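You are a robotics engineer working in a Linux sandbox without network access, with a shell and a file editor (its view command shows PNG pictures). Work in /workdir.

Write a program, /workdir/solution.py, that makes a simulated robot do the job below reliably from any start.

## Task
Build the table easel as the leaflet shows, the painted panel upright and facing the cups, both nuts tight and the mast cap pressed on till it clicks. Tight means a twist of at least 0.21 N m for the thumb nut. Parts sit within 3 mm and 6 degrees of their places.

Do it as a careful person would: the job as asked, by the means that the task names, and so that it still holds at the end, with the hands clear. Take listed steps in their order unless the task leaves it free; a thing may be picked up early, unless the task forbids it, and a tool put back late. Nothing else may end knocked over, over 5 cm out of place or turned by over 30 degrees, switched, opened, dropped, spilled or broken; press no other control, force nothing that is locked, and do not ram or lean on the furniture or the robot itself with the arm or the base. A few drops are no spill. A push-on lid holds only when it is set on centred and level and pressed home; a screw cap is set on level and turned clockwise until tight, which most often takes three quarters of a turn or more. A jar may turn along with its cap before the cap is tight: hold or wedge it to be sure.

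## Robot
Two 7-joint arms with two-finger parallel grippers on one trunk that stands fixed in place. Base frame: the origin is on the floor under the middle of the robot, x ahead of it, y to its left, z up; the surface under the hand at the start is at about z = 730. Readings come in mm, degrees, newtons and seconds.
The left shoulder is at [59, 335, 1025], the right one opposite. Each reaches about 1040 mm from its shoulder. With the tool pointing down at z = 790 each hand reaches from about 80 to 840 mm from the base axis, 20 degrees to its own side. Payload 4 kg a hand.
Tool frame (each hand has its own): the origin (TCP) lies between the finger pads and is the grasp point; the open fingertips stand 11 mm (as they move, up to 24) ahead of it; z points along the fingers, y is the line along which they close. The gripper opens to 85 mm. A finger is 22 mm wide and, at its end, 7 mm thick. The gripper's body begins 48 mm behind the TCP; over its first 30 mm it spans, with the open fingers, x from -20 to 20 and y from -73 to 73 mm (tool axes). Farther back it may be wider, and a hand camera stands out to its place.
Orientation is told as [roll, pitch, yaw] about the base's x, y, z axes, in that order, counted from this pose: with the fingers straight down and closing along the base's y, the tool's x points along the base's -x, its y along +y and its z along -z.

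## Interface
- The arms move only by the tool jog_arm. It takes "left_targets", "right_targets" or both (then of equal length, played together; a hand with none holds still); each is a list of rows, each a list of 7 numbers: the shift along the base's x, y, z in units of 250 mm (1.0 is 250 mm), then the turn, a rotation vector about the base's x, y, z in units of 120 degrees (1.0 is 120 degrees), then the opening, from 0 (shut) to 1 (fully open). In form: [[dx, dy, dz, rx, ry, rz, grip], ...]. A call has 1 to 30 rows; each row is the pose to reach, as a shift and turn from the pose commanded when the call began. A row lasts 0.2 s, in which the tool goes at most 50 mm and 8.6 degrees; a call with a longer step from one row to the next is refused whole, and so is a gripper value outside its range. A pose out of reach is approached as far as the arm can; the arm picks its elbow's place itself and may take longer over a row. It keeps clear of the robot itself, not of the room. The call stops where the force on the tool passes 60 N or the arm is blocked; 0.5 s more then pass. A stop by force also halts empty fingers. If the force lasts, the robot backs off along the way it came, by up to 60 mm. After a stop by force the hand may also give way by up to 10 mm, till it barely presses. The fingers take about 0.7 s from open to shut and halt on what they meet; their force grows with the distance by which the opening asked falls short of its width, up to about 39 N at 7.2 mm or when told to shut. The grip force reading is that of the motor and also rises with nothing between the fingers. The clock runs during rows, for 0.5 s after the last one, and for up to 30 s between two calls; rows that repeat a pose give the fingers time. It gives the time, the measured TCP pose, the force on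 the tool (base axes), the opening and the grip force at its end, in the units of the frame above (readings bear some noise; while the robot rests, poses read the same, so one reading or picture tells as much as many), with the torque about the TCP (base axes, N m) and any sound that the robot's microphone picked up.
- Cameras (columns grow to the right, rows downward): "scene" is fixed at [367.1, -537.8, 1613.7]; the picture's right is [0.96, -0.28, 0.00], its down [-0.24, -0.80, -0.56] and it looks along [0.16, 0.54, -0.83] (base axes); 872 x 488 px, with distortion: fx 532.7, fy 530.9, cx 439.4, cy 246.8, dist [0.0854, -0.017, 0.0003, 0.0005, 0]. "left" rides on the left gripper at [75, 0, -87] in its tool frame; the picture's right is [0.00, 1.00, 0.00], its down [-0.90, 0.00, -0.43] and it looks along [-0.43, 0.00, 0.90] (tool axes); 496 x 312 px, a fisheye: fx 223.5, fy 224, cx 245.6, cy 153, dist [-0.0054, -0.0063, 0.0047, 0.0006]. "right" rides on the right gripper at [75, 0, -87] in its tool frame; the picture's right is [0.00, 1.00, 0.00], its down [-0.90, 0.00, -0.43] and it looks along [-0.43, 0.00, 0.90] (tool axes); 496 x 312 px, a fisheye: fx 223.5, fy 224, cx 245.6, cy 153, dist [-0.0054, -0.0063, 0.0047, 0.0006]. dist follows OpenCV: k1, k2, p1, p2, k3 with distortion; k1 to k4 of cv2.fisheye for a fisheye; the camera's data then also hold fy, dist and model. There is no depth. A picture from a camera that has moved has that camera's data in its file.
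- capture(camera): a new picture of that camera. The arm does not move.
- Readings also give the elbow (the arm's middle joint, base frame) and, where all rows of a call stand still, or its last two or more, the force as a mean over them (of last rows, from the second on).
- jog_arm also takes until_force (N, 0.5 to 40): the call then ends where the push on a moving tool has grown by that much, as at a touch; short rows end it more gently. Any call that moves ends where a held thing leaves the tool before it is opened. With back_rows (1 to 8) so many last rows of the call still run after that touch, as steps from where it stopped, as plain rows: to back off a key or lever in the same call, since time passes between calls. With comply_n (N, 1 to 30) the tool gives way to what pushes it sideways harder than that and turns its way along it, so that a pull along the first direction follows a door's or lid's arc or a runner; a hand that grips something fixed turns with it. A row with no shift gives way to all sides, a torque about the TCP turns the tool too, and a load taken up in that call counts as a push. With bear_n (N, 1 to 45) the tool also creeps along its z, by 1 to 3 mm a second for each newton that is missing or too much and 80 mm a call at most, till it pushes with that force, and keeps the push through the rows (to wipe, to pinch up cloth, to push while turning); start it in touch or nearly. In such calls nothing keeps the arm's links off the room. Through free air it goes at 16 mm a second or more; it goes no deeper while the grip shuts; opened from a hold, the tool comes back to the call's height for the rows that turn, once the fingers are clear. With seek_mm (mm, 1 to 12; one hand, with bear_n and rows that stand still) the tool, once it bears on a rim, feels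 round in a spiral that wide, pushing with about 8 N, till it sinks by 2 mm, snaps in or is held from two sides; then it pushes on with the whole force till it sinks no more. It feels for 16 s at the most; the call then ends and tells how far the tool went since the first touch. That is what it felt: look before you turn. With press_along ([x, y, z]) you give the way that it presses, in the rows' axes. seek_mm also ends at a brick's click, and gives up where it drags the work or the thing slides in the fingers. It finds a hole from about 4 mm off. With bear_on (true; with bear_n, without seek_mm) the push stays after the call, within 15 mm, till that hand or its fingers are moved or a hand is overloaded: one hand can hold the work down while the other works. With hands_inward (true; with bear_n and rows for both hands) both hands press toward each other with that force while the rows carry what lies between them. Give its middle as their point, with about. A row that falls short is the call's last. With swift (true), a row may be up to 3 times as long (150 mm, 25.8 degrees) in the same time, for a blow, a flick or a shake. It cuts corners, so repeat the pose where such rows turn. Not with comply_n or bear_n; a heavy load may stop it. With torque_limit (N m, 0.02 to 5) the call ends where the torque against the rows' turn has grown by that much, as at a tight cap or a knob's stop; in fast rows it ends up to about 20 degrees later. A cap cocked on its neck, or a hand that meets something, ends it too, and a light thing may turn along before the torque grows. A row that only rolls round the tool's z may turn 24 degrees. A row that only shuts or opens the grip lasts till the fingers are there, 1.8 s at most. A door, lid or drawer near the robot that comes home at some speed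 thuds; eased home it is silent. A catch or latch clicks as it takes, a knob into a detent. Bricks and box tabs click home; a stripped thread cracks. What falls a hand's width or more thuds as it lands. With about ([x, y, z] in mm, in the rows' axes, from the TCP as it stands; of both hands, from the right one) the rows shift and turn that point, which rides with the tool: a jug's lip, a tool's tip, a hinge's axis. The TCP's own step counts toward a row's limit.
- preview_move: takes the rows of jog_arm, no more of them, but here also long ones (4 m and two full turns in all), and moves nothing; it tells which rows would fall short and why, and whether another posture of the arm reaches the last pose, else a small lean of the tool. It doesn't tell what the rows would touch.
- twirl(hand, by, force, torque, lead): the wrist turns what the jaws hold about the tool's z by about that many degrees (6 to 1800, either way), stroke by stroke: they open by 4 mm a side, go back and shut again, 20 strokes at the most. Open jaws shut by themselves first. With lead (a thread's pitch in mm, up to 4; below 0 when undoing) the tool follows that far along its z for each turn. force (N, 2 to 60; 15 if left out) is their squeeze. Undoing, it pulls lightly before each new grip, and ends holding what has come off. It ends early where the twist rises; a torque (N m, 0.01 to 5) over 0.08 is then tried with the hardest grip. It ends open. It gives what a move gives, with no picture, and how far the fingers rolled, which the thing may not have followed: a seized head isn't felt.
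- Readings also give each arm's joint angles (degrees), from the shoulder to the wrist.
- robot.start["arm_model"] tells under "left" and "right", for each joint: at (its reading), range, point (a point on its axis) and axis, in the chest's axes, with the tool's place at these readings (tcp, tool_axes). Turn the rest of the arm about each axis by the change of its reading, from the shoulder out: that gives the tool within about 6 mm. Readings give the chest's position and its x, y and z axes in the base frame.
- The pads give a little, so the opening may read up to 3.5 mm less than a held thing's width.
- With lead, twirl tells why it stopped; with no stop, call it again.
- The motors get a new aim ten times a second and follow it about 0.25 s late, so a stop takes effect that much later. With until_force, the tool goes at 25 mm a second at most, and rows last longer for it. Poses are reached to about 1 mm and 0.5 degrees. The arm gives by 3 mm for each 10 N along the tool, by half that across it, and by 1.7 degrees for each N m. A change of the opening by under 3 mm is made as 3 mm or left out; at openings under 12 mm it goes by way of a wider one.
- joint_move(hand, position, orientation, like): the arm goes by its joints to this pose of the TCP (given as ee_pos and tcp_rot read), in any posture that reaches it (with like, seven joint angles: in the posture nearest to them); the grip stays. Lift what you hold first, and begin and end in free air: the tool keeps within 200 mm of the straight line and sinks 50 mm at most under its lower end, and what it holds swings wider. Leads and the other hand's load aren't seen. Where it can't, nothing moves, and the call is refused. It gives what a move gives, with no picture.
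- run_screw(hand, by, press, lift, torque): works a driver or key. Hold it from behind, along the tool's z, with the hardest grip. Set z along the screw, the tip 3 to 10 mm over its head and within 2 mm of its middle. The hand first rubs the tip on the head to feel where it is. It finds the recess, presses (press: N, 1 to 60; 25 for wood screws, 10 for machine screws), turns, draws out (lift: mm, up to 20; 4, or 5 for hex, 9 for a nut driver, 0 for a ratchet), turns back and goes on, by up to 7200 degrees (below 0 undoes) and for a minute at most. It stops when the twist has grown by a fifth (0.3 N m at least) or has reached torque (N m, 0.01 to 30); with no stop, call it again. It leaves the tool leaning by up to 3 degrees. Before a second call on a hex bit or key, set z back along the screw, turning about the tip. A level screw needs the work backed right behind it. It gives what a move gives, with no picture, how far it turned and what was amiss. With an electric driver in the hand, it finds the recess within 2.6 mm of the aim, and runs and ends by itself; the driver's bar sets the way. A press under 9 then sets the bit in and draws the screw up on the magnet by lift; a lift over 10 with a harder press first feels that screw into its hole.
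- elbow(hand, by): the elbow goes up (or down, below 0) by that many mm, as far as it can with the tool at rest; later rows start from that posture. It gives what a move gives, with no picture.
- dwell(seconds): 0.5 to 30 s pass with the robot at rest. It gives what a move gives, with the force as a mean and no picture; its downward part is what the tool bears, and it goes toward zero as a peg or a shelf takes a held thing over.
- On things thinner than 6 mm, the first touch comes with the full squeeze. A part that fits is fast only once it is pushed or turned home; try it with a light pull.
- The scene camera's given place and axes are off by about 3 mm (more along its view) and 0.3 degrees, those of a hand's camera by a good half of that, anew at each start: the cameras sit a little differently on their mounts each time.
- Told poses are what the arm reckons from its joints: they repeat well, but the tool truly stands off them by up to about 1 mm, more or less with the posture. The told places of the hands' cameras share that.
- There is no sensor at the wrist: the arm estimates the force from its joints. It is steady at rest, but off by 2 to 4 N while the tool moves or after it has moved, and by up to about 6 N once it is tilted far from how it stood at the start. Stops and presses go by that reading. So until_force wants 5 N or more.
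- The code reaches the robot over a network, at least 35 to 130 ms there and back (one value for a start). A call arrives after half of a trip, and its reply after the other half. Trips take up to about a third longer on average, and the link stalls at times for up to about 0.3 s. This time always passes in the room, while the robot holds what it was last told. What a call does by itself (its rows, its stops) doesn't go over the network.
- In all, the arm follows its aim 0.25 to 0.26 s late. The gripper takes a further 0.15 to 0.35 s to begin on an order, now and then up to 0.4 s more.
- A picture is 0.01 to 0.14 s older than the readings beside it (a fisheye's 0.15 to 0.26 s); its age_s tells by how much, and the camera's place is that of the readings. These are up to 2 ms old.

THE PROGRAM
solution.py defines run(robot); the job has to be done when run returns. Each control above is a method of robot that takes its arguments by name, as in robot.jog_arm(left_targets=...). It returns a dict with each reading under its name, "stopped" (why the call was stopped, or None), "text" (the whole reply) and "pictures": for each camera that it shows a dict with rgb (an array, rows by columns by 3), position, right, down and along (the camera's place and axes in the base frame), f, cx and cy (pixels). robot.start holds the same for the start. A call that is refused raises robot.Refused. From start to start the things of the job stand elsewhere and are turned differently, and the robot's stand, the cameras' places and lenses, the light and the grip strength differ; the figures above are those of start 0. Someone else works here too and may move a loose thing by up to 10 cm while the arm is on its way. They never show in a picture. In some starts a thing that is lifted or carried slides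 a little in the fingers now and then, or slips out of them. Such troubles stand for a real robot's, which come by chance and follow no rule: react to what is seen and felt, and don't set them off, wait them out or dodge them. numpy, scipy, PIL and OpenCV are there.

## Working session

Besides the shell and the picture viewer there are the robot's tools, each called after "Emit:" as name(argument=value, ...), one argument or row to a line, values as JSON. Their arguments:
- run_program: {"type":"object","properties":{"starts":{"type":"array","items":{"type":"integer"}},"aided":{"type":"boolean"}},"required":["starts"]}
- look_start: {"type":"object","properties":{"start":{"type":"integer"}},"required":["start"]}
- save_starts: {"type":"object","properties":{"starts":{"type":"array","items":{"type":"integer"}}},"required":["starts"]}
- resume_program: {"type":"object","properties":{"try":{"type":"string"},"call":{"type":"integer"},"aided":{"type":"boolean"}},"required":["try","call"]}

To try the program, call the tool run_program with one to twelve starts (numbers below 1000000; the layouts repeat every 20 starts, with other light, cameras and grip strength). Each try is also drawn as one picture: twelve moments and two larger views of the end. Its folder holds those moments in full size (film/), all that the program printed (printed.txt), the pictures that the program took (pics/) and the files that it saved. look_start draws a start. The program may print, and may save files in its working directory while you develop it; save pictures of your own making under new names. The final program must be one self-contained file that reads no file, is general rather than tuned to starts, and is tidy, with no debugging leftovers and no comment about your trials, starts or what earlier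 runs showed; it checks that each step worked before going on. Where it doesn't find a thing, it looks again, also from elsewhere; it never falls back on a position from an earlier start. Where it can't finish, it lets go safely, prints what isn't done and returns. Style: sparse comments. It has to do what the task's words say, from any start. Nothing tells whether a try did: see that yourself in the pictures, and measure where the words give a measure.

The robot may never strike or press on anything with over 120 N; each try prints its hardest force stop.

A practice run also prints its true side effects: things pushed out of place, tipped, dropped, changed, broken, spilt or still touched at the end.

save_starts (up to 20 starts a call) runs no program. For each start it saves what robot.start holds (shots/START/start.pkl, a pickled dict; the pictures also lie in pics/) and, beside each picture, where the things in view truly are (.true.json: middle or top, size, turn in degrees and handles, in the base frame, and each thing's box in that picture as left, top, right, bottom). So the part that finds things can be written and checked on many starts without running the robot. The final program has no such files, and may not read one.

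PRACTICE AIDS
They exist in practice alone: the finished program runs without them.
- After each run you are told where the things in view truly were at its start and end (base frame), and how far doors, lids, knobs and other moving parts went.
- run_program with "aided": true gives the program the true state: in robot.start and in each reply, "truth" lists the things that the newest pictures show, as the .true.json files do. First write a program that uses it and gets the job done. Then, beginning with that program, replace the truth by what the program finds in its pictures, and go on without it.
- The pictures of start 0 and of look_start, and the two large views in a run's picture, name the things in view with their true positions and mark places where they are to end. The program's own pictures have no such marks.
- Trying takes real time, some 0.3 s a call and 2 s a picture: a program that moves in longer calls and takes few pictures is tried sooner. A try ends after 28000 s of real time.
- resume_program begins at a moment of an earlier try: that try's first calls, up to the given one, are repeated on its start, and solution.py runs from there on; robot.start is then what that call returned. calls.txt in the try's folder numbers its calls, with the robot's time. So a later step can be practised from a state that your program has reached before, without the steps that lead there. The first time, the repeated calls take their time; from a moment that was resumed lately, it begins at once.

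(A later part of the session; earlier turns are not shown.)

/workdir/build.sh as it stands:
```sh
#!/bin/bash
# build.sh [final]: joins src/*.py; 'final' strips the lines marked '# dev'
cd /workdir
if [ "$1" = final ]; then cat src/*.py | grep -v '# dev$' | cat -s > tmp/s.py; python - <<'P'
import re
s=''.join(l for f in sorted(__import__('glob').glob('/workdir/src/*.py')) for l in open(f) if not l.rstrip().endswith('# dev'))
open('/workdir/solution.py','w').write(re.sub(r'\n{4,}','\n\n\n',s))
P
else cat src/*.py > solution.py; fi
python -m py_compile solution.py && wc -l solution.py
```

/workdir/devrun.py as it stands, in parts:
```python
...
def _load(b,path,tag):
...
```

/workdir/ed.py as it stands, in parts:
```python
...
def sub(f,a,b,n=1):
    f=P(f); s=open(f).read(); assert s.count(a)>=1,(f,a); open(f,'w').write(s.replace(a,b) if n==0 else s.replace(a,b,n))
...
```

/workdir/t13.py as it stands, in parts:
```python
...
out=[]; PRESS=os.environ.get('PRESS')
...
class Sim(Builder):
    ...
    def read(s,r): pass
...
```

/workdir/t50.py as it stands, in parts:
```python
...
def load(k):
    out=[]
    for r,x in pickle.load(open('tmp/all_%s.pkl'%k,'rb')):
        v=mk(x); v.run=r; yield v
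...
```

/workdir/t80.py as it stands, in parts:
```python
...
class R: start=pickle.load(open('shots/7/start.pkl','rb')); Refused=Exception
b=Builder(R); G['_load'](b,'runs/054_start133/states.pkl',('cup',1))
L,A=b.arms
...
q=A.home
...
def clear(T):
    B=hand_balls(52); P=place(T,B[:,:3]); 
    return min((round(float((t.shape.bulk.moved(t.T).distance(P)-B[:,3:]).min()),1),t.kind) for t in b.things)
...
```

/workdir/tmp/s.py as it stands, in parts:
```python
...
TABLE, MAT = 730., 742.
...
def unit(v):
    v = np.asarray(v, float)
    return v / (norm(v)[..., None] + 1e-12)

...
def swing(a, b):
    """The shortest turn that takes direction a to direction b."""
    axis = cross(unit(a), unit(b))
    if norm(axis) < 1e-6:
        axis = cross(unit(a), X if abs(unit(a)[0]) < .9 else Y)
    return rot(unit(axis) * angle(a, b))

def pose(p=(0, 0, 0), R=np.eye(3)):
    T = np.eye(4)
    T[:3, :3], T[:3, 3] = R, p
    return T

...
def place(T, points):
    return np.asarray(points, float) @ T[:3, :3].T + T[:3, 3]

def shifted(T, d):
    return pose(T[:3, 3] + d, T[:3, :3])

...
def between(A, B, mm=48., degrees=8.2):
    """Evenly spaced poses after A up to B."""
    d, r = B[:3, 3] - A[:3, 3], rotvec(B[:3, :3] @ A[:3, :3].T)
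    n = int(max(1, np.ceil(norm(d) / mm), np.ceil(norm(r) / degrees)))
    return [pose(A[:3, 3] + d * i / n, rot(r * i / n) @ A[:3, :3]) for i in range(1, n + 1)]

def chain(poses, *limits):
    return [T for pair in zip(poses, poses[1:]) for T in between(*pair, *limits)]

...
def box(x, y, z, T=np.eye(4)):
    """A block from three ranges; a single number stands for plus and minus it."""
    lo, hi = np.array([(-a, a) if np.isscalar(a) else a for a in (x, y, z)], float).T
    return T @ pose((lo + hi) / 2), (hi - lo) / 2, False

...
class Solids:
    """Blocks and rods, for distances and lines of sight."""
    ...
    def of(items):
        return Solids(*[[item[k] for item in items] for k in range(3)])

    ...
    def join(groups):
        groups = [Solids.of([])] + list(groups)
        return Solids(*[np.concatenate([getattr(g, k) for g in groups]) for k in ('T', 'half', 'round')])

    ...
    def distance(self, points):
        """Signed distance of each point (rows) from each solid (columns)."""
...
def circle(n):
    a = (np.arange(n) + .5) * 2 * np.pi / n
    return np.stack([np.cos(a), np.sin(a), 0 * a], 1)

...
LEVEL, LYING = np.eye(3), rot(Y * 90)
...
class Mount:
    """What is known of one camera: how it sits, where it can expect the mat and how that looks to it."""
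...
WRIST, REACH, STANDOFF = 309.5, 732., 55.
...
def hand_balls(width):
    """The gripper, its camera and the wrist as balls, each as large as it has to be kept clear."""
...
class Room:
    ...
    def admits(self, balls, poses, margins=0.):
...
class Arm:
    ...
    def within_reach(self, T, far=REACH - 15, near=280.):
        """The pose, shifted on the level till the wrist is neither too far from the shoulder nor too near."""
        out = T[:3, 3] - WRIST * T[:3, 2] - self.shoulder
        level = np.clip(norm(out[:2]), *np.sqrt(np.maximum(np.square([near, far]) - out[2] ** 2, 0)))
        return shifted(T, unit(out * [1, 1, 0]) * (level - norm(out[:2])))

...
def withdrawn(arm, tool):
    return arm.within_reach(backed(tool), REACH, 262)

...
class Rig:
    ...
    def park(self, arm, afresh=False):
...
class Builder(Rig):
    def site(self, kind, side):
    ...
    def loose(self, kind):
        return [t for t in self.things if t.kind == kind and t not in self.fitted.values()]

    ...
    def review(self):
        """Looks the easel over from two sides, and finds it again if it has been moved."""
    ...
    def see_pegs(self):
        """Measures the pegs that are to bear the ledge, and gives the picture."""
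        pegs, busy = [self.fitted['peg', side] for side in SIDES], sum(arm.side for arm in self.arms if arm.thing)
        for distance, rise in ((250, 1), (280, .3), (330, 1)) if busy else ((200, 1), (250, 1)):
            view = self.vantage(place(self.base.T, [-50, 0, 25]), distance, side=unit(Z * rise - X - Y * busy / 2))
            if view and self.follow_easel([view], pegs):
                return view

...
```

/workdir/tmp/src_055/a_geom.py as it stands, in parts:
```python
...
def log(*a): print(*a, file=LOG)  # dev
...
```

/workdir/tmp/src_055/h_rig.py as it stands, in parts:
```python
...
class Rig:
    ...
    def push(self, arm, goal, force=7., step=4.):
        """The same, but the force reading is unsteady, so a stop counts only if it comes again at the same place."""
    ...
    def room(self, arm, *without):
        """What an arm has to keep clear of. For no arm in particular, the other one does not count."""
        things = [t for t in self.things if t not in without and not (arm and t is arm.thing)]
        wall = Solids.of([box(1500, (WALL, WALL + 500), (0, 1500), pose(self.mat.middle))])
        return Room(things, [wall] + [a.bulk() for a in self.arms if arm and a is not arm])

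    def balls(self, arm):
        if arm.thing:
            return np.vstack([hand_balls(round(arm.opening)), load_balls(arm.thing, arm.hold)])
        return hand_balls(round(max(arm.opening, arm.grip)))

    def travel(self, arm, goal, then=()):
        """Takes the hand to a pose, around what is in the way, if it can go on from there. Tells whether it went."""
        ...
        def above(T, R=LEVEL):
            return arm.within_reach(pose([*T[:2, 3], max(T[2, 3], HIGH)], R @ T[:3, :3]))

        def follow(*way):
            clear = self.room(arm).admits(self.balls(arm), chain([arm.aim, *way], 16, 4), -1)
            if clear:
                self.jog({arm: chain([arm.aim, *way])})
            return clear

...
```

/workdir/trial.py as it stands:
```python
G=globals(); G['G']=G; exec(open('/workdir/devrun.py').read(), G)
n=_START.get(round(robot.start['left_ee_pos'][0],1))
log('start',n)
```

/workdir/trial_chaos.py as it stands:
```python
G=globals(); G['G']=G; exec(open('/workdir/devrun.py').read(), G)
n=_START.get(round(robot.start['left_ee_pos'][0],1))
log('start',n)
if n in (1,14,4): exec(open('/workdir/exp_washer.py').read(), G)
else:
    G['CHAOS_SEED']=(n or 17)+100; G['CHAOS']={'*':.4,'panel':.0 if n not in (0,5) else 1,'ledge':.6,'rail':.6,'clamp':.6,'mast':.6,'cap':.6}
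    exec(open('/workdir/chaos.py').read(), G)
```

```bash
cd /workdir && grep -n "def rise" -A34 src/h_rig.py | grep -n "# dev"; python - <<'P'
from ed import sub
sub('g',"""        if width and room.admits(hand_balls(options[k].width), np.array([track[0]] + way) @ tools[k, j], 1):
            return width
""","""        if width and room.admits(hand_balls(options[k].width), np.array([track[0]] + way) @ tools[k, j], 1):
            if room.admits(hand_balls(width), between(gives[k, j], backed(gives[k, j]), 12)):
                return width
""")
sub('f',"""                return False
        return True


def backed(""","""                return False
        return True

    def space(self, balls, poses):
        \"\"\"How far the balls stay from everything at each pose.\"\"\"
        solids = Solids.join([*self.groups, Solids.of([box(1500, 1500, (0, TABLE))])])
        return np.array([(solids.distance(place(T, balls[:, :3])) - balls[:, 3:]).min() for T in poses])


def backed(""")
sub('h',"""    def rise(self, arm):
""","""    def sidle(self, arm):
        \"\"\"Takes a hand out of a tight spot along the line that leaves it the most room.\"\"\"
        def freedom(goal):
            space = np.minimum(self.room(arm).space(self.balls(arm), between(arm.aim, goal, 6)), 20)
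            return space.min() + space.mean()

        ways = [-arm.aim[:3, 2], Z, *unit(circle(12) + Z), *circle(12)]
        self.push(arm, max((arm.within_reach(shifted(arm.aim, way * 60), REACH, 262) for way in ways), key=freedom), 12, 5)

    def rise(self, arm):
""")
sub('h',"""        for attempt in range(5):
            if not any(self.travel(arm, above(arm.aim, R)) for R in (swing(arm.aim[:3, 2], -Z), LEVEL)) and not follow(above(arm.aim)):
                self.push(arm, withdrawn(arm, arm.aim), 12, 5)
                if not follow(above(arm.aim)):
                    self.push(arm, above(arm.aim), 12, 5)
""","""        for attempt in range(5):
            for _ in range(3):
                if any(self.travel(arm, above(arm.aim, R)) for R in (swing(arm.aim[:3, 2], -Z), LEVEL)) or follow(above(arm.aim)):
                    break
                self.sidle(arm)
                log('   sidled', arm.name, arm.at[:3, 3])  # dev
""")
P
./build.sh && cat > t81.py <<'P'
from t80 import *
import time
A.q=q.copy(); A.trail=[A.aim]
def jog(paths,*a,**k):
    p=paths[A]; f=A.follow(A.q,p); print('jog',len(p),len(f),k,(p[-1][:3,3]-A.aim[:3,3]).round(),[clear(T)[0] for T in chain([A.aim,*p],10)][:14])
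    A.aim=A.at=p[-1]; A.q=f[-1] if f else A.q
    return ''
b.jog=jog; b.reply={'t':0,'text':'','stopped':None}
R.preview_move=staticmethod(lambda **k:{'text':''})
t=time.time(); b.rise(A); print(time.time()-t)
P
python t81.py | tail -6; cat all13.sh
```

```text
17:157-            log('   risen', attempt, arm.aim[:3, 3].round(), np.degrees(arm.q).round())  # dev
32:172-            began, q = self.reply['t'], arm.q  # dev
2872 solution.py
 [ -0.71   0.7    0.01 141.79]
 [  0.     0.02  -1.   858.43]
 [  0.     0.     0.     1.  ]]
jog 12 12 {'until_force': 12} [-58.  16.   0.] [-6.8, -1.8, 3.1, 8.0, 13.0, 16.3, 19.9, 23.7, 27.8, 32.0, 36.4, 40.9]
jog 7 6 {} [-87. -90. 312.] [40.7, 42.3, 44.8, 47.4, 50.0, 53.6, 57.5, 61.3, 65.2, 69.0, 71.9, 74.9, 78.9, 83.8]
3.278813362121582
#!/bin/bash
python t13.py 0 2 4 6 8 10 12 14 16 18 > tmp/p0.txt 2>&1 &
python t13.py 1 3 5 7 9 11 13 15 17 19 > tmp/p1.txt 2>&1; wait; sort -n tmp/p0.txt tmp/p1.txt
```

```bash
cd /workdir && cat t13.py | cut -c1-200 | tail -45; sort -n tmp/p0.txt tmp/p1.txt > tmp/p_old.txt; cut -c1-200 tmp/p_old.txt | head -5; ls -la tmp/p0.txt
```

```text
                room=Room([t for t in s.things if t is not a.thing and t is not s.target])
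                if not room.admits(hand_balls(round(a.opening if a.thing else a.grip)),p,-1): say('HIT',p[-1][:3,3],a.name,[(t.kind,t.middle,a.aim[:3,3],len(p)) for t in s.things if t is not a.thing a
            a.q,a.aim,a.at=Q[-1],p[-1],p[-1]
            if a.thing: a.thing.T=a.at@a.hold
            if 'torque_limit' in o and s.spun>2100: return 'torque'
        return ''
    def jaws(s,a,w): a.grip=w; a.opening=max(w,s.width); s.reply['t']+=1.3
    def look(s,a): s.pics+=1
    def note(s,*a): pass
    def follow_load(s,*a,**k): pass
    def follow_easel(s,*a): return True
    def inspect(s,t,n):
        for _ in range(n): s.vantage(t.middle,130+t.shape.radius)
    def confirm(s,thing,view): pass
    def take(s,thing,way): s.width=way.grip.width; s.target=thing; s.spun=0; Builder.take(s,thing,way)
    def yielded(s,*a): return 0.
    def recover(s,t): raise Failed('astray')
    def shown(s,*a): return True
    def present(s,*a): return True
    def snug(s,*a): return True
    def review(s): return [None]
    def watch(s,arm):
        s.seen=None; s.face(arm.thing); s.park(s.other(arm))
    def look(s,a): s.pics+=1; s.eye=place(a.at,EYE); return None
    def face(s,p):
        n=s.pics; Builder.face(s,p); out.append('F%.2f'%(unit(s.eye-p.middle)@-p.T[:3,0]) if s.pics>n else 'NOFACE')
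    def peck(s,arm,site,tilted): s.move(arm,tilted(5.4,site.aside)); return site.aside
    def finish(s,arm,step):
        s.heard='' if PRESS else 'snap'; Builder.finish(s,arm,step)
for n in map(int,sys.argv[1:]):
    V,T,O=world(n); r=Robot(); r.start=pickle.load(open('shots/%d/start.pkl'%n,'rb')); b=r.b=Sim(r); b.things=T; b.mat=T[0]; b.base=T[1]; b.pics=0; b.target=T[0]; out.clear(); t0=time.time()
    for t in truths(V,'cup'):
        if sum(q.kind=='cup' for q in T)<2 and all(norm(q.middle-t['centre'])>15 for q in T): T.append(at('cup',t['centre']))
    for t in list(T): T+=fixtures(t,b.mat)
    if hasattr(b,'prepare'): b.prepare(); b.width=0; b.target=b.base; b.draw_near(); out.append('x%.0f'%b.base.T[0,3])
    for step in STEPS:
        try: b.fit(step)
        except Failed as e:
            say('FAIL',step,e); out.append('FAIL:%s%d(%s)'%(*step,str(e)[:24]))
            th=next((a.thing for a in b.arms if a.thing),None) or b.fitted.get(step) or b.loose(step[0])[0]; th.T=b.site(*step).final; b.fitted[step]=th
            for a in b.arms: a.thing=None; a.q,a.aim,a.at=a.home,a.rest,a.rest
        if step[0]=='cap':
            for sd in SIDES: b.width=0; b.target=b.fitted['peg',sd]; b.spare(b.reseat,sd)
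    p=b.fitted['panel',0]; b.target=p; b.width=4; b.face(p); out.append('N%d'%b.nudge(p,2.))
    print(n,O[:2],'t%d p%d u%d cpu%d'%(b.reply['t'],b.pics,b.resets,time.time()-t0),*out,flush=True)
0 [50.  0.] [-156    0  195][45, 45] [-185 -105  208][45, 48]
2 [  0. 100.] [-156    0  195][45, 45] [-185 -105  208][45, 48]
3 [-50. 100.] [-156    0  195][45, 45] [-185 -105  208][45, 48]
4 [-100. -100.] [-156    0  195][45, 45] [-291  -50  158][44, 44]
7 [50. 50.] [-156    0  195][45, 45] [-185 -105  208][45, 48]
-rw-r--r-- 1 agent agent 466 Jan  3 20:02 tmp/p0.txt
```

```bash
cd /workdir && python - <<'P'
s=open('t13.py').read()
s=s.replace("for n in map(int,sys.argv[1:]):","""    def see_pegs(s): return None
    def restage(s,thing,*a): out.append('R:'+thing.kind); return Builder.restage(s,thing,*a)
    def sidle(s,a): out.append('SIDLE'); Builder.sidle(s,a)
    def let_go(s,arm,site=None):
        th=arm.thing; Builder.let_go(s,arm,site); c=s.room(None).space(hand_balls(round(arm.grip)),[arm.aim])[0]
        if c<4: out.append('c:%s%.0f'%(th.kind,c))
for n in map(int,sys.argv[1:]):""",1)
open('t13.py','w').write(s)
P
time timeout 570 bash all13.sh | cut -c1-250
```

```text
 [   0.      0.      0.      1.  ]] [-123.  -11. -173.  128.  -40.  -17.  134.] 340.0561913185429
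 [   0.7     0.52    0.48   56.7 ]
 [  -0.2     0.79   -0.57 1022.71]
 [  0.     0.     0.     1.  ]] [  51.   59.  -71.   92.  -82. -111.  -62.] 515.3183151412011
 [  0.     0.     0.     1.  ]] [ 11.  78. -89. 103. -76. -70. -60.] 460.7771432258106
 [ -0.28  -0.77  -0.57 981.21]
 [ -0.5    0.    -0.87 840.86]
 [ -0.75   0.5    0.43 158.8 ]
 [ -0.94   0.34   0.   162.14]
0 [50.  0.] t827 p109 u4 cpu15 x661 F0.84 HIT:clamp HIT:cap Sr[0.8-0.21-0.56] Sl[0.80.22-0.56] F0.95 N1
[[  -0.68    0.31    0.66  425.31]
[[ -0.2   -0.54   0.82 335.45]
[[ -0.43  -0.87   0.25 411.91]
1 [0. 0.] t820 p111 u3 cpu20 x611 F0.47 Sr[0.8-0.21-0.56] Sl[0.80.21-0.56] F0.95 N1
2 [  0. 100.] t877 p127 u8 cpu52 R:cup R:cup x612 R:upright R:upright R:rail R:rail F0.83 SHORT ELBOW HIT:clamp Sl[0.80.21-0.56] Sl[0.63-0.63-0.45] R:cup R:cup F0.94 N1
3 [-50. 100.] t847 p115 u6 cpu33 x561 R:upright R:upright F0.84 HIT:clamp Sl[0.80.21-0.56] Sl[0.63-0.63-0.45] F0.84 N1
4 [-100. -100.] t835 p113 u4 cpu23 x511 R:peg R:peg F0.47 HIT:cap Sl[0.8-0.21-0.56] Sl[0.80.22-0.56] F0.95 N1
5 [-50.   0.] t833 p115 u6 cpu49 x560 R:upright R:upright F0.47 HIT:cap Sr[0.8-0.21-0.56] Sr[0.80.22-0.56] F0.95 N1
6 [-50.   0.] t838 p114 u5 cpu39 x561 R:upright R:upright F0.47 HIT:clamp HIT:cap Sr[0.8-0.21-0.56] Sr[0.80.21-0.56] F0.95 N1
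7 [50. 50.] t841 p112 u2 cpu10 x661 w0/200 F0.83 HIT:clamp Sl[0.80.21-0.56] Sl[0.80.21-0.56] F0.95 N1
8 [-50. -50.] t835 p115 u6 cpu14 R:cup R:cup x561 F0.47 HIT:cap Sr[0.8-0.21-0.56] Sl[0.80.22-0.56] F0.95 N1
9 [ 50. 100.] t872 p116 u3 cpu17 R:cup R:cup x661 SHORT F0.83 HIT:clamp HIT:cap Sl[0.80.21-0.56] Sl[0.77-0.45-0.45] F0.95 N1
10 [-100.  100.] t865 p117 u4 cpu42 x511 R:upright R:upright F0.81 Sl[0.80.22-0.56] Sl[0.770.45-0.45] F0.94 SHORT ELBOW SHORT ELBOW N1
11 [-50. -50.] t799 p114 u5 cpu11 R:cup R:cup x561 c:upright4 F0.47 HIT:clamp HIT:cap Sr[0.8-0.21-0.56] Sl[0.80.21-0.56] F0.95 N1
12 [-50.   0.] t829 p113 u4 cpu54 x561 R:upright R:upright F0.47 HIT:clamp HIT:cap Sr[0.8-0.21-0.56] Sr[0.80.22-0.56] F0.95 N1
13 [50. 50.] t852 p111 u3 cpu16 x661 w0/200 F0.83 Sl[0.80.21-0.56] Sl[0.80.21-0.56] F0.95 N1
14 [100. -50.] t872 p119 u7 cpu20 x671 F0.83 HIT:clamp HIT:cap Sr[0.8-0.21-0.56] Sl[0.80.21-0.56] R:cup R:cup F0.94 N1
15 [0. 0.] t821 p111 u5 cpu6 x611 F0.47 HIT:cap Sr[0.8-0.21-0.56] Sl[0.80.22-0.56] F0.95 N1
16 [100.  50.] t1012 p113 u2 cpu11 R:cup R:cup x686 w14/120 F0.83 HIT:cap Sl[0.80.21-0.56] Sl[0.80.21-0.56] F0.95 N1
17 [50. 50.] t920 p114 u5 cpu12 x661 w0/200 F0.83 HIT:clamp HIT:cap Sl[0.80.21-0.56] Sl[0.80.21-0.56] R:cup R:cup F0.95 N1
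18 [ 0. 50.] t909 p119 u7 cpu45 x611 R:upright R:upright SHORT F0.47 HIT:cap Sl[0.80.21-0.56] Sl[0.66-0.66-0.34] R:cup R:cup F0.95 N1
19 [-50. 100.] t895 p118 u7 cpu39 R:cup R:cup x561 R:upright R:upright F0.84 HIT:clamp Sl[0.80.22-0.56] Sl[0.63-0.63-0.45] F0.94 N1
real	5m22.886s
user	8m58.349s
sys	0m0.366s
```

Emit:
save_starts(
  starts=[147],
)

```text
shots/147: start.pkl, pics/000_scene.true.json, pics/000_right.true.json, pics/000_left.true.json
```

```bash
cd /workdir && K=3,2 C=6 S=250 python endv.py 055 140 141 142 143 144 145 146 148 149 150 151; cat > exp_sidle.py <<'P'
import pickle
_init0=Builder.__init__
class _P:
    def __init__(s,r,st): s._r=r; s.start=st
    def __getattr__(s,k): return getattr(s._r,k)
def _init(s,robot):
    _init0(s,_P(robot,pickle.load(open('/workdir/shots/147/start.pkl','rb'))))
    _load(s,'/workdir/runs/054_start133/states.pkl',('cup',1)); s.read(robot.start)
    cup=s.loose('cup')[0]; cup.T=s.site('cup',1).final; s.fitted['cup',1]=cup
    for a in s.arms: a.aim,a.grip,a.trail,a.mount=a.at,max(a.opening,3),[a.at],Mount()
Builder.__init__=_init
def _b(s):
    log('t0',[np.degrees(a.q).round() for a in s.arms])
    s.park(s.arms[1]); s.review()
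Builder.build=_b
P
head -3 trial_chaos.py > trial.py; echo "exec(open('/workdir/exp_sidle.py').read(), G)" >> trial.py; ./build.sh
```

```text
2872 solution.py
```

View /workdir/tmp/a.png

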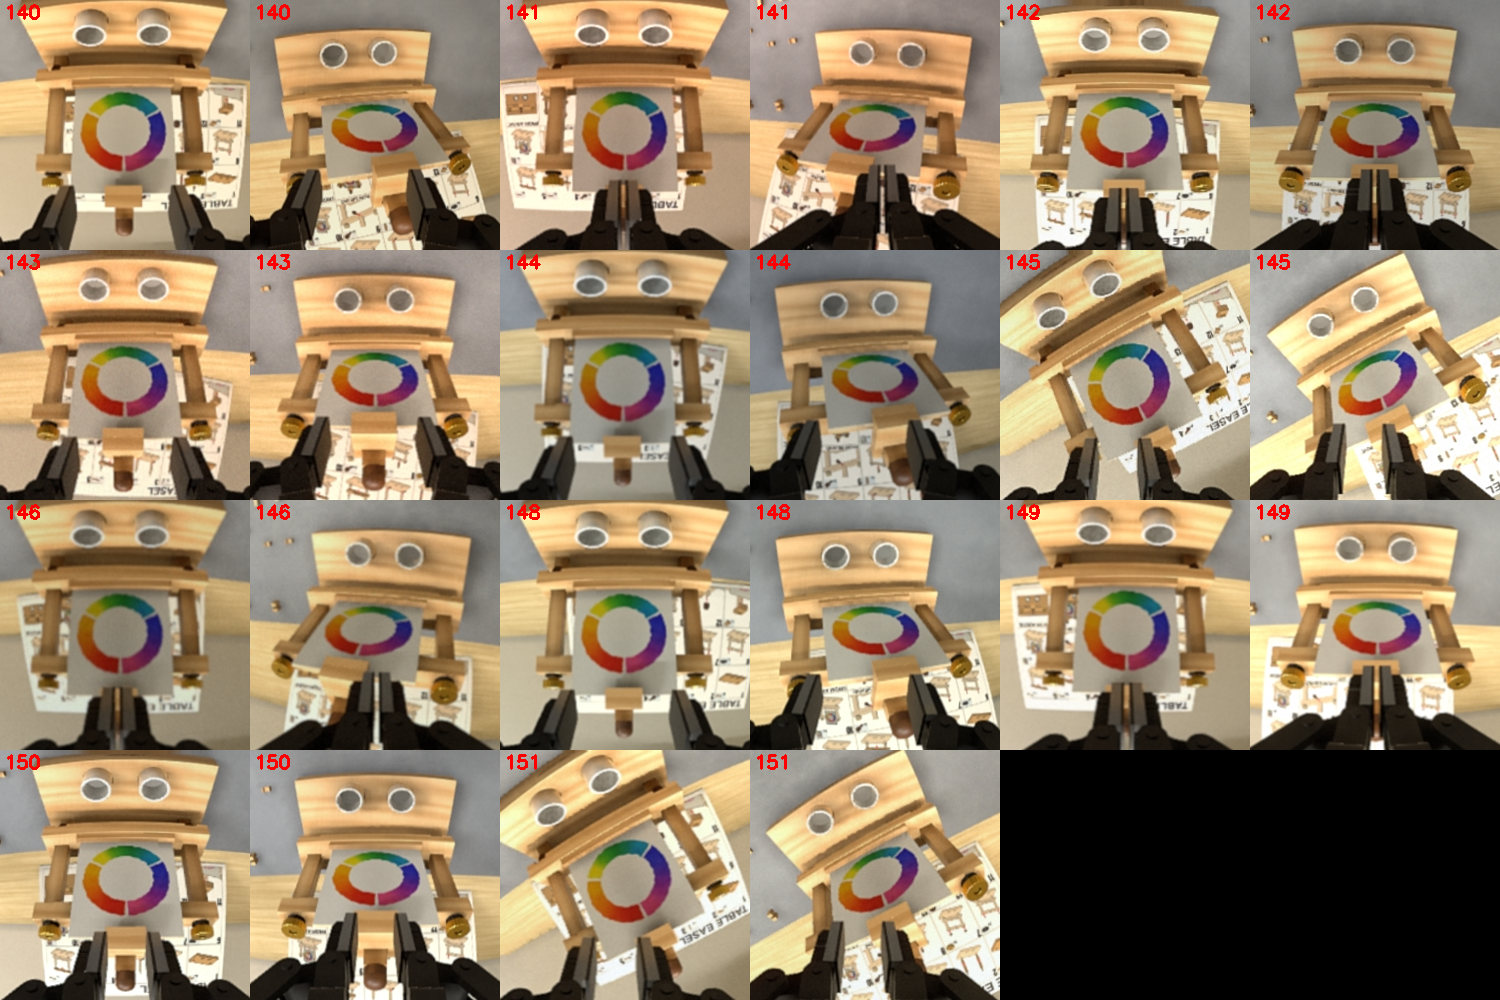

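Emit:
resume_program(
  try="055_start147",
  call=644,
)

```text
start 147: the program ran to its end; ended at 1224 s after 8 calls; force stops 0; side effects: none; picture: runs/057_start147/film.png
truly, at the start (base frame, mm): easel upright middle [602.0, 290.0, 752.0], turned -90.0 degrees; thick washer middle [465.0, -85.0, 752.0], turned -90.0 degrees; white water cup middle [430.0, -291.0, 759.0], turned -88.0 degrees; easel upright middle [602.0, 346.0, 752.0], turned -90.0 degrees; thick washer middle [465.0, -135.0, 752.0], turned -90.0 degrees; white water cup middle [689.0, -304.0, 759.0], turned 99.0 degrees; dark peg middle [553.0, -75.0, 750.0], turned -90.0 degrees; dark peg middle [553.0, -127.0, 750.0], turned -90.0 degrees; dark peg middle [537.0, -179.0, 750.0], turned -90.0 degrees; grooved ledge middle [475.0, 105.0, 757.0], turned -90.0 degrees; easel cross rail middle [590.0, 410.0, 753.0], turned 0.0 degrees; short mast middle [512.0, 477.0, 749.0], turned -90.0 degrees; painted panel middle [698.0, -195.0, 817.0], turned -90.0 degrees; panel clamp middle [648.0, 507.0, 752.0], turned -145.0 degrees; thumb nut middle [539.0, -338.0, 744.0], turned 177.0 degrees; thumb nut middle [633.0, -249.0, 749.0], turned 78.0 degrees
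truly, at the end (base frame, mm): easel upright middle [661.0, 15.0, 850.0], turned -91.0 degrees; thick washer middle [661.0, 15.0, 938.0], turned -82.0 degrees; white water cup middle [581.0, 141.0, 777.0], turned -77.0 degrees; easel upright middle [660.0, 195.0, 850.0], turned -92.0 degrees; white water cup middle [581.0, 68.0, 777.0], turned 114.0 degrees; grooved ledge middle [654.0, 105.0, 818.0], turned -90.0 degrees; easel cross rail middle [660.0, 106.0, 925.0], turned -90.0 degrees; short mast middle [660.0, 106.0, 958.0], turned -90.0 degrees; painted panel middle [643.0, 104.0, 888.0], turned -90.0 degrees; panel clamp middle [648.0, 105.0, 966.0], turned -90.0 degrees; thumb nut middle [660.0, 195.0, 947.0], turned 26.0 degrees; thumb nut middle [661.0, 15.0, 947.0], turned 90.0 degrees; mast cap middle [660.0, 106.0, 1003.0], turned 21.0 degrees
```

```bash
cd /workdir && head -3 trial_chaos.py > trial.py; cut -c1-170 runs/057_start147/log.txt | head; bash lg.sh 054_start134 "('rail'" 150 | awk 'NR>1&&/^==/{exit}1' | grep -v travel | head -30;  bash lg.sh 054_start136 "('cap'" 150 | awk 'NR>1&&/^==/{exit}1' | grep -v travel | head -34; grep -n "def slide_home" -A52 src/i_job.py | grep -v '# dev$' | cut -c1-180
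```

```text
start None
t0 [array([-44.,  20., -29.,  75.,   9.,  87., 136.]), array([  46.,   70.,   26.,   22.,  -25.,   91., -171.])]
   sidled right [526.9 158.1 858.8]
   risen 0 [ 439.   67. 1170.] [  53.   39.   28.   29.  -20.  115. -174.]
   unwound right [  53.   39.   28.   29.  -20.  115. -174.] [-43.  20. -28.  75.   9.  87. 136.] 16.3s (0.46904157598231627, 0.31622772989487125)
   travel left 9 2.6s [-13.  36. -34.  71.   2.  67. 105.] [-13.  36. -34.  71.   2.  67. 106.] every row is in reach
   travel left 7 2.5s [ 29.  13. -14. 118.  62.  33.  59.] [ 37.  13.  -5. 118.  60.  31.  60.] every row is in reach
   moved mast -8 12 101 1 [ 0.4 -0.5  0.   0.5  0.4 -0.3]
   moved panel 19 290 771 29 [ 8.8 -1.8  0.7 -0.4  5.4  0.5]
   moved clamp 92 138 377 10 [ 5.9  1.6  0.8 -0.6 -1.3 -0.4]
== ('rail', 0) t=263.9 cpu=53 mem=181
   miss [ 0.43 -0.59 -0.18 -0.3  -0.6  -0.5 ]
269 inspect #[50] rail m0.65
plan ('rail', 0) left w26 [ 0.  0. 11.] c6.8 (z[ 0.5  0.  -0.9] x[-0.9  0.  -0.5] s318) (z[ 0.  -0.5 -0.9] x[-0.   0.9 -0.5] s663) [35 40]
274 take #[51] rail m0.69 [-2.3  0.5 -0.6 -0.5  0.2  0.2]
   grip 25.9 26 [ 0.53 -0.28  0.16 -0.12 -0.01  0.16] [-0.17  0.42  0.06]
291 sight #[53] rail m0.60 upright m0.00 upright m0.00 hold [ 0.4  0.2  0.4  0.  -0.1  0. ] site [ 1.2 -1.1  0.1  0.   0.   0.3]
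293 sight #[54] rail m0.61 upright m0.00 upright m0.00 hold [-0. -0.  0.  0. -0.  0.] site [ 0.5 -0.3 -0.   0.   0.  -0.1]
   caught -1.6 [ 0.6 -1.3  5.8]
   caught -1.3 [ 0.6 -2.   6.4]
302 sight #[55] rail m0.59 upright m0.00 upright m0.00 hold [-0. -0. -0. -0.  0. -0.] site [ 0.3  0.1 -0.   0.   0.  -0.1]
   caught -1.5 [ 1.7 -2.4  1.9]
   caught -1.5 [ 0.9 -2.9  2. ]
   caught -1.7 [ 1.  -2.9  1.8]
314 sight #[56] rail m0.60 upright m0.00 upright m0.00 hold [ 0.   0.  -0.  -0.1  0.1 -0.1] site [ 0.1  0.2  0.   0.   0.  -0. ]
   miss [ 0.6  -0.68 -0.65 -0.16 -0.66  0.3 ]
   caught -1.7 [-0.2 -2.6  6.5]
   miss [ 0.8  -0.46 -0.15 -0.26 -0.66  0.3 ]
   caught -1.6 [ 0.  -2.3  4.3]
   caught -1.6 [-0.9 -3.7 -0.3]
328 sight #[57] rail m0.60 upright m0.00 upright m0.00 hold [-0. -0. -0.  0.  0. -0.] site [-0.  -0.2  0.   0.   0.  -0. ]
   miss [ 1.35 -0.69  0.34 -0.15 -0.2   0.25]
   caught -1.5 [ 0.9 -2.2 -1.1]
   miss [-1.19  0.59 -0.17 -0.15 -0.46  0.2 ]
   caught -1.5 [ 0.2 -1.5  4.3]
   home False left 1.5 off [-1.2  2.4 -0. ] [ 0.9 -1.2  3.8] [0.28 0.36 0.17]
344 done #[58] rail m0.71 [-1.  -1.3  0.2 -0.2 -0.   0.2]
== ('cap', 0) t=1022.8 cpu=96 mem=180
1027 inspect #[113] cap m0.57
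plan ('cap', 0) left w21 [ 0.  0. 10.] c22.8 (z[ 0.  -0.3 -1. ] x[ 0.  -1.   0.3] s534) (z[ 0.4  0.3 -0.9] x[-0.7 -0.4 -0.5] s639) [35 35]
1034 take #[114] cap m0.47 [ 0.5  1.   0.  -0.2 -0.1  0. ]
   grip 21.6 21 [ 0.23  0.31 -0.09  0.18 -0.02  0.08] [ 0.13  0.21 -0.29]
1044 sight #[116] cap m0.46 mast m0.58 hold [-0.6 -0.  -0.5 -0.  -0.   0. ] site [ 0.6  1.   0.  -0.1 -0.3  0. ]
1046 sight #[117] cap m0.46 mast m0.60 hold [ 0.  0.  0.  0.  0. -0.] site [-0.2 -0.3 -0.1 -0.2 -0.1 -0.2]
   miss [-0.04 -0.23  2.25  0.11 -0.12  0.12]
   caught -4.4 [ 0.4  1.  -0.8]
   miss [ 0.38 -0.21  0.45 -0.25 -0.69  0.16]
   caught -0.9 [ 2.2 -1.2  4.2]
1059 sight #[118] cap m0.52 mast m0.66 hold [-0.4 -0.  -0.3 -0.   0.   0. ] site [-0.3  0.4 -0.  -0.2  0.4 -0.2]
   caught -0.9 [ 2.2 -0.5  4.8]
   caught -1.2 [0.1 0.5 4.2]
   caught -1.7 [ 1.4  0.3 -1.2]
1072 sight #[119] cap m0.58 mast m0.71 hold [-0.1 -0.  -0.1  0.   0.1 -0. ] site [-0.   0.4  0.  -0.2  0.1  0.1]
   miss [ 1.09  0.4  -0.39  0.14 -0.63 -0.09]
   caught -1.6 [-0.2  1.1  0.9]
   miss [ 1.44 -0.01  0.22 -0.16 -0.81  0.11]
   caught -2.0 [1.1 0.  1.7]
   miss [-0.43  0.57  1.1   0.38  0.32  0.11]
   caught -1.3 [0.8 2.5 5.1]
1085 sight #[120] cap m0.51 mast m0.66 hold [ 0.2  0.1  0.1 -0.  -0.  -0. ] site [-1.  -1.  -0.1  0.3 -0.4  0.1]
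   miss [ 0.09  0.05  1.08  0.11  0.6  -0.09]
   caught -1.4 [2.9 2.3 6.2]
   caught -1.1 [1.1 1.9 4.2]
   caught -1.4 [ 1.4  1.  -1.1]
1098 sight #[121] cap m0.54 mast m0.68 hold [-0.  -0.  -0.   0.  -0.1 -0. ] site [ 0.1  0.5  0.1 -0.2  0.1 -0.3]
   caught -0.7 [-0.2  1.4  3.7]
   miss [ 0.88  0.53  1.41  0.15 -0.21  0.12]
   caught -0.9 [1.2 1.  2.6]
   miss [-0.19  0.64  0.75  0.1  -0.82  0.22]
   caught -1.1 [ 0.5 -0.2  4.8]
1115 sight #[122] cap m0.57 mast m0.68 hold [-0.   0.  -0.  -0.   0.1  0. ] site [ 0.  -1.2 -0.   0.6 -0.2  0.1]
492:    def slide_home(self, arm, site, aside):
493-        """Pushes a part on to its seat. Tells whether it is in far enough to be let go."""
494-        thing, length = arm.thing, site.depth(site.handed)
495-        for force in (7, 10, 11, 12):
496-            start = site.depth(thing.T)
497-            depths = np.r_[np.arange(start + 4, length - 2, 5), length - .5, length + 1]
498-            self.jog({arm: [site.before(-d, aside) @ inv(arm.hold) for d in depths]}, True, until_force=force)
501-            if site.short(thing) < (5.5 if thing.kind == 'cap' else 2.5):
502-                return True
503-            if site.depth(thing.T) < 5 or force > 7 and site.depth(thing.T) < start + 3.5:
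504-                break
505-            # The force reading is unsteady, so a stop is tried again.
506-            self.jog({arm: [shifted(arm.aim, -site.way * 1.5)]}, True)
507-        # A part that only binds in the fingers sinks home by itself.
508-        return site.depth(thing.T) > (6.5 if thing.kind == 'panel' else min(6, .4 * length))
509-
510-    def draw_out(self, arm, site):
511-        depth = max(site.depth(arm.thing.T), 0)
512-        clear = shifted(site.before(-2 * depth), -site.way * (2 * depth + 2))
513-        self.jog({arm: chain([arm.aim, clear @ inv(arm.hold), site.before(4) @ inv(arm.hold)], 5, 4)}, True)
514-
515-    def retreat(self, arm, step):
516-        """Draws the held part back the way it came."""
517-        site = self.site(*step)
518-        for T in site.track[-3::-1]:
519-            if site.depth(T) < site.depth(arm.thing.T):
520-                self.feel(arm, T @ inv(arm.hold), 15, 5)
521-
522-    def yielded(self, site, view, most):
523-        """How far a peg's hole has given way, by a picture."""
524-        guide = site.guides[0] if site.guides[0].kind == 'rail' else self.base
525-        others = [t for t in self.things if t is not guide]
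526-        fits = [Thing(guide.kind, shifted(guide.T, site.way * d)) for d in np.arange(-1, most + 2, 2)]
527-        for fit in fits:
528-            refine(fit, [view], others, (5, 3, 2, 1.5), doubt((1.5, 1.5, .4), (.5, 1.5, 1.), self.base.T[:3, :3], site.entry[:3, 3] - guide.middle))
529-        best = max(fits, key=lambda fit: np.dot(support(fit, [view], others), (1, -.3)))
530-        return site.way @ ((best.T @ inv(guide.T) @ site.entry)[:3, 3] - site.entry[:3, 3])
531-
532-    def probe(self, arm, site, depth, aside):
533-        """Pushes a peg so far into its hole. The loose easel yields before much is felt, so a picture has to tell if it went."""
534-        for force in (6, 8, 9):
536-            stopped = self.feel(arm, site.before(-depth, aside) @ inv(arm.hold), force, 2)
537-            view = self.look(arm)
538-            given = self.yielded(site, view, min(depth, 14))
540-            if site.depth(arm.thing.T) - given > depth - (7 if site.guides[0].kind == 'rail' else 4):
541-                return True
542-            if not stopped or given > 2:
543-                break
544-        return False
```

```bash
cd /workdir && bash lg.sh 054_start136 "1115 sight" 150 | awk 'NR>1&&/^==/{exit}1' | grep -v "travel\|miss" | head -24; grep -n "def insert" -A48 src/i_job.py | grep -v '# dev$' | cut -d- -f2- | cut -c1-180; grep -n "def persist" -A42 src/i_job.py | grep -v '# dev$' | cut -d- -f2- | cut -c1-180; sed -n 666,692p src/i_job.py | grep -v '# dev$' | cut -c1-160; sed -n 5,11p src/i_job.py | cut -c1-200
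```

```text
1115 sight #[122] cap m0.57 mast m0.68 hold [-0.   0.  -0.  -0.   0.1  0. ] site [ 0.  -1.2 -0.   0.6 -0.2  0.1]
   caught -0.9 [2.4 1.5 4.8]
   caught -0.4 [0.8 1.4 5.4]
   caught -1.6 [2.6 2.5 6.8]
1128 sight #[123] cap m0.52 mast m0.68 hold [ 0.  -0.1 -0.   0.  -0.1 -0. ] site [-2.5 -0.3 -0.1  0.3 -0.9  0. ]
   caught -0.8 [ 1.8 -0.1  5.3]
   caught -0.6 [1.  0.5 3.9]
   caught -0.7 [2.2 0.6 4.4]
1143 sight #[124] cap m0.52 mast m0.65 hold [-0.1  0.  -0.  -0.   0.1  0. ] site [ 0.6 -0.1  0.1  0.1  0.3  0.2]
misfit
1149 stage #[125] cap m0.35
1156 inspect #[126] cap m0.57
1162 review #[127, 128] base m0.83 upright m0.57 upright m0.75 peg m0.00 peg m0.00 ledge m0.76 rail m0.62 washer m0.00 washer m0.01 nut m0.56 nut m0.4
   unwound left [-66.  36. -80.  74.  36.  97. 112.] [-44.  20. -29.  75.   9.  88. 136.] 3.1s (0.67082039324992, 0.17315466812055572)
restage cap left w21 [ 0.  0. 10.] c16.2 (z[-0.3 -0.4 -0.9] x[ 0.6  0.7 -0.5] s645) (z[ 0.9 -0.  -0.5] x[ 0.5 -0.   0.9] s335) [30 35]
1177 not there #[129] cap m0.20
cap (0.6, 0.67, 500, 549, 740, 0, True)
1181 recover #[130, 131] cap m0.56
1188 inspect #[132, 133] cap m0.53
1197 inspect #[132, 133, 134] cap m0.50
plan ('cap', 0) left w21 [0. 0. 7.] c18.3 (z[ 0.   0.1 -1. ] x[-0.  -1.  -0.1] s475) (z[ 0.1 -0.  -1. ] x[-1.   0.3 -0.1] s697) [35 35]
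1201 take #[135] cap m0.53 [-0.   0.6  0.1 -0.   0.   0. ]
   grip 21.3 21 [-0.28  0.37 -0.07 -0.2  -0.21  0.1 ] [-0.18  0.37 -0.17]
1210 sight #[137] cap m0.44 mast m0.54 hold [-0.3  0.  -0.3  0.1  0.1 -0. ] site [ 0.1 -0.9 -0.2 -0.1  0.  -0.2]
450:    def insert(self, arm, step):
        """Brings the held part into its place. Where it catches, it is drawn back and tried a little to the side."""
        kind, site = step[0], self.approach(arm, step)
        for attempt, aside in enumerate(SEARCH[:5] if kind in (*CORNERS, 'peg') else SEARCH):
            aside = swing(Z, site.way) @ aside * (1.7 if kind in ('rail', 'washer') else 1)
            if kind == 'peg':
                self.bring(arm, site.before(3, 2 * aside))
                if all(self.probe(arm, site, depth, 2 * aside) for depth in (11, site.depth(site.handed) + 1)):
                    return
            elif kind == 'cup':
                self.bring(arm, site.before(4, aside + site.aside))
                path = [site.before(-depth, aside + shift) @ inv(arm.hold) for depth, shift in ((2, site.aside), (2, site.past), (4.5, site.past))]
                self.jog({arm: chain([arm.aim, *path], 1.5, 1.5)}, True, until_force=8)
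                if site.short(arm.thing) < 1.5 or self.slide_home(arm, site, aside):
                    return
            elif kind in CORNERS:
                if self.angle_in(arm, step, aside):
                    site = self.site(*step)
                    if kind == 'ledge' and step not in self.redone:
                        self.lower_ledge(arm, site)
                    if self.slide_home(arm, site, 0.):
                        return
            else:
                bias = site.entry[:3, 0] * -1.2 * (kind == 'panel')
                self.bring(arm, site.before(3, aside + bias))
                goal = site.before(-3.5, aside + bias) @ inv(arm.hold)
                stopped = self.feel(arm, goal, 7, 1.5)
                if stopped and site.depth(arm.thing.T) < -2:
                    stopped = self.feel(arm, goal, 7, 1.5)
                caught = stopped or site.depth(arm.thing.T) < 1.9
                if (not caught or site.short(arm.thing) < 5.5) and self.slide_home(arm, site, aside):
                    return
            self.draw_out(arm, site)
            if kind == 'panel':
                self.retreat(arm, step)
                site = self.approach(arm, step)
            elif attempt % 3 == 1 or kind in (*CORNERS, 'peg', 'upright'):
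                site = self.sight(arm, step, [], kind == 'upright')
        raise Misfit

    def slide_home(self, arm, site, aside):
        """Pushes a part on to its seat. Tells whether it is in far enough to be let go."""
        thing, length = arm.thing, site.depth(site.handed)
        for force in (7, 10, 11, 12):
            start = site.depth(thing.T)
            depths = np.r_[np.arange(start + 4, length - 2, 5), length - .5, length + 1]
            self.jog({arm: [site.before(-d, aside) @ inv(arm.hold) for d in depths]}, True, until_force=force)
607:    def persist(self, action, choose):
        """Repeats an action till it tells that it is done, and finds the chosen part again if it goes astray."""
        for _ in range(8):
            thing = choose()
            try:
                self.unwind()
                if action(self.examined(thing)):
                    return
            except Astray:
                for arm in self.arms:
                    if arm.thing:
                        self.escape(arm)
                self.recover(thing)
            except (Blocked, Reversed):
                self.leave()
        raise Failed(f'the {thing.kind} could not be put in place')

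    def spare(self, action, *arguments):
        """Carries out a finishing touch, whose failure does not end the job."""
        try:
            self.unwind()
            action(*arguments)
        except Blocked as reason:
            self.faults.append(str(reason))
            self.leave()

    def fit(self, step):
        def choose():
            if step in self.fitted:
                return self.fitted[step]
            if not self.loose(step[0]):
                missing = Thing(step[0], self.mat.T)
                missing.fallen = True
                self.recover(missing)
            final = self.site(*step).final
            return min(self.loose(step[0]), key=lambda t: norm(t.middle - final[:3, 3]) - 100 * (t.T[:3, 2] @ final[:3, 2]))

        def attempt(thing):
            if step in self.fitted:
                return True
            if thing.kind == 'ledge':
                self.check_pegs()
                self.engage(way.arm, step)
            except Astray:
                # A part that slips out at its very place may well stay there, if a little behind the hand.
                if not self.site(*step).meets(thing):
                    raise
                thing.T = shifted(thing.T, -self.site(*step).way * 6)
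            except Misfit:
                self.retreat(way.arm, step)
                self.put_back(way.arm)
                self.inspect(thing, 1)
                self.review()
                return False
            self.finish(way.arm, step)
            return step in self.fitted

        self.persist(attempt, choose)
        if step[0] == 'peg' and self.proud(step[1]) > 3:
            self.spare(self.reseat, step[1])
        if step[0] == 'nut':
            self.persist(lambda nut: self.tighten(nut, self.fitted['upright', step[1]]), choose)
            # The last twist turns the whole easel a little.
            with contextlib.suppress(Blocked):
                self.review()
        if step[0] == 'cap' and 'snap' not in self.heard:
            self.persist(self.press, choose)
# The leaflet's steps: a part, and on which side of the easel it goes.
STEPS = [(kind, side) for kind, sides in (
    ('upright', SIDES), ('peg', SIDES), ('ledge', [0]), ('rail', [0]), ('washer', SIDES), ('nut', SIDES), ('mast', [0]),
    ('peg', [0]), ('panel', [0]), ('clamp', [0]), ('cap', [0]), ('cup', SIDES)) for side in sides]
SEARCH = [np.zeros(3)] + [n * r for r, k in ((.7, 4), (1.4, 6), (2.2, 9)) for n in circle(k)[np.argsort(np.arange(k) % 3, kind='stable')]]
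PECKS = (0, .6, -.6, 1.2, -1.2, .3, -.3, .9, -.9, 1.7, -1.7)
# The thread's pitch, the height of a tight nut on its post, and more turning than it takes to get there.
```

```bash
cd /workdir && ./build.sh && cat trial.py && rm -rf tmp/src_058 && cp -r src tmp/src_058
```

```text
2872 solution.py
G=globals(); G['G']=G; exec(open('/workdir/devrun.py').read(), G)
n=_START.get(round(robot.start['left_ee_pos'][0],1))
log('start',n)
```

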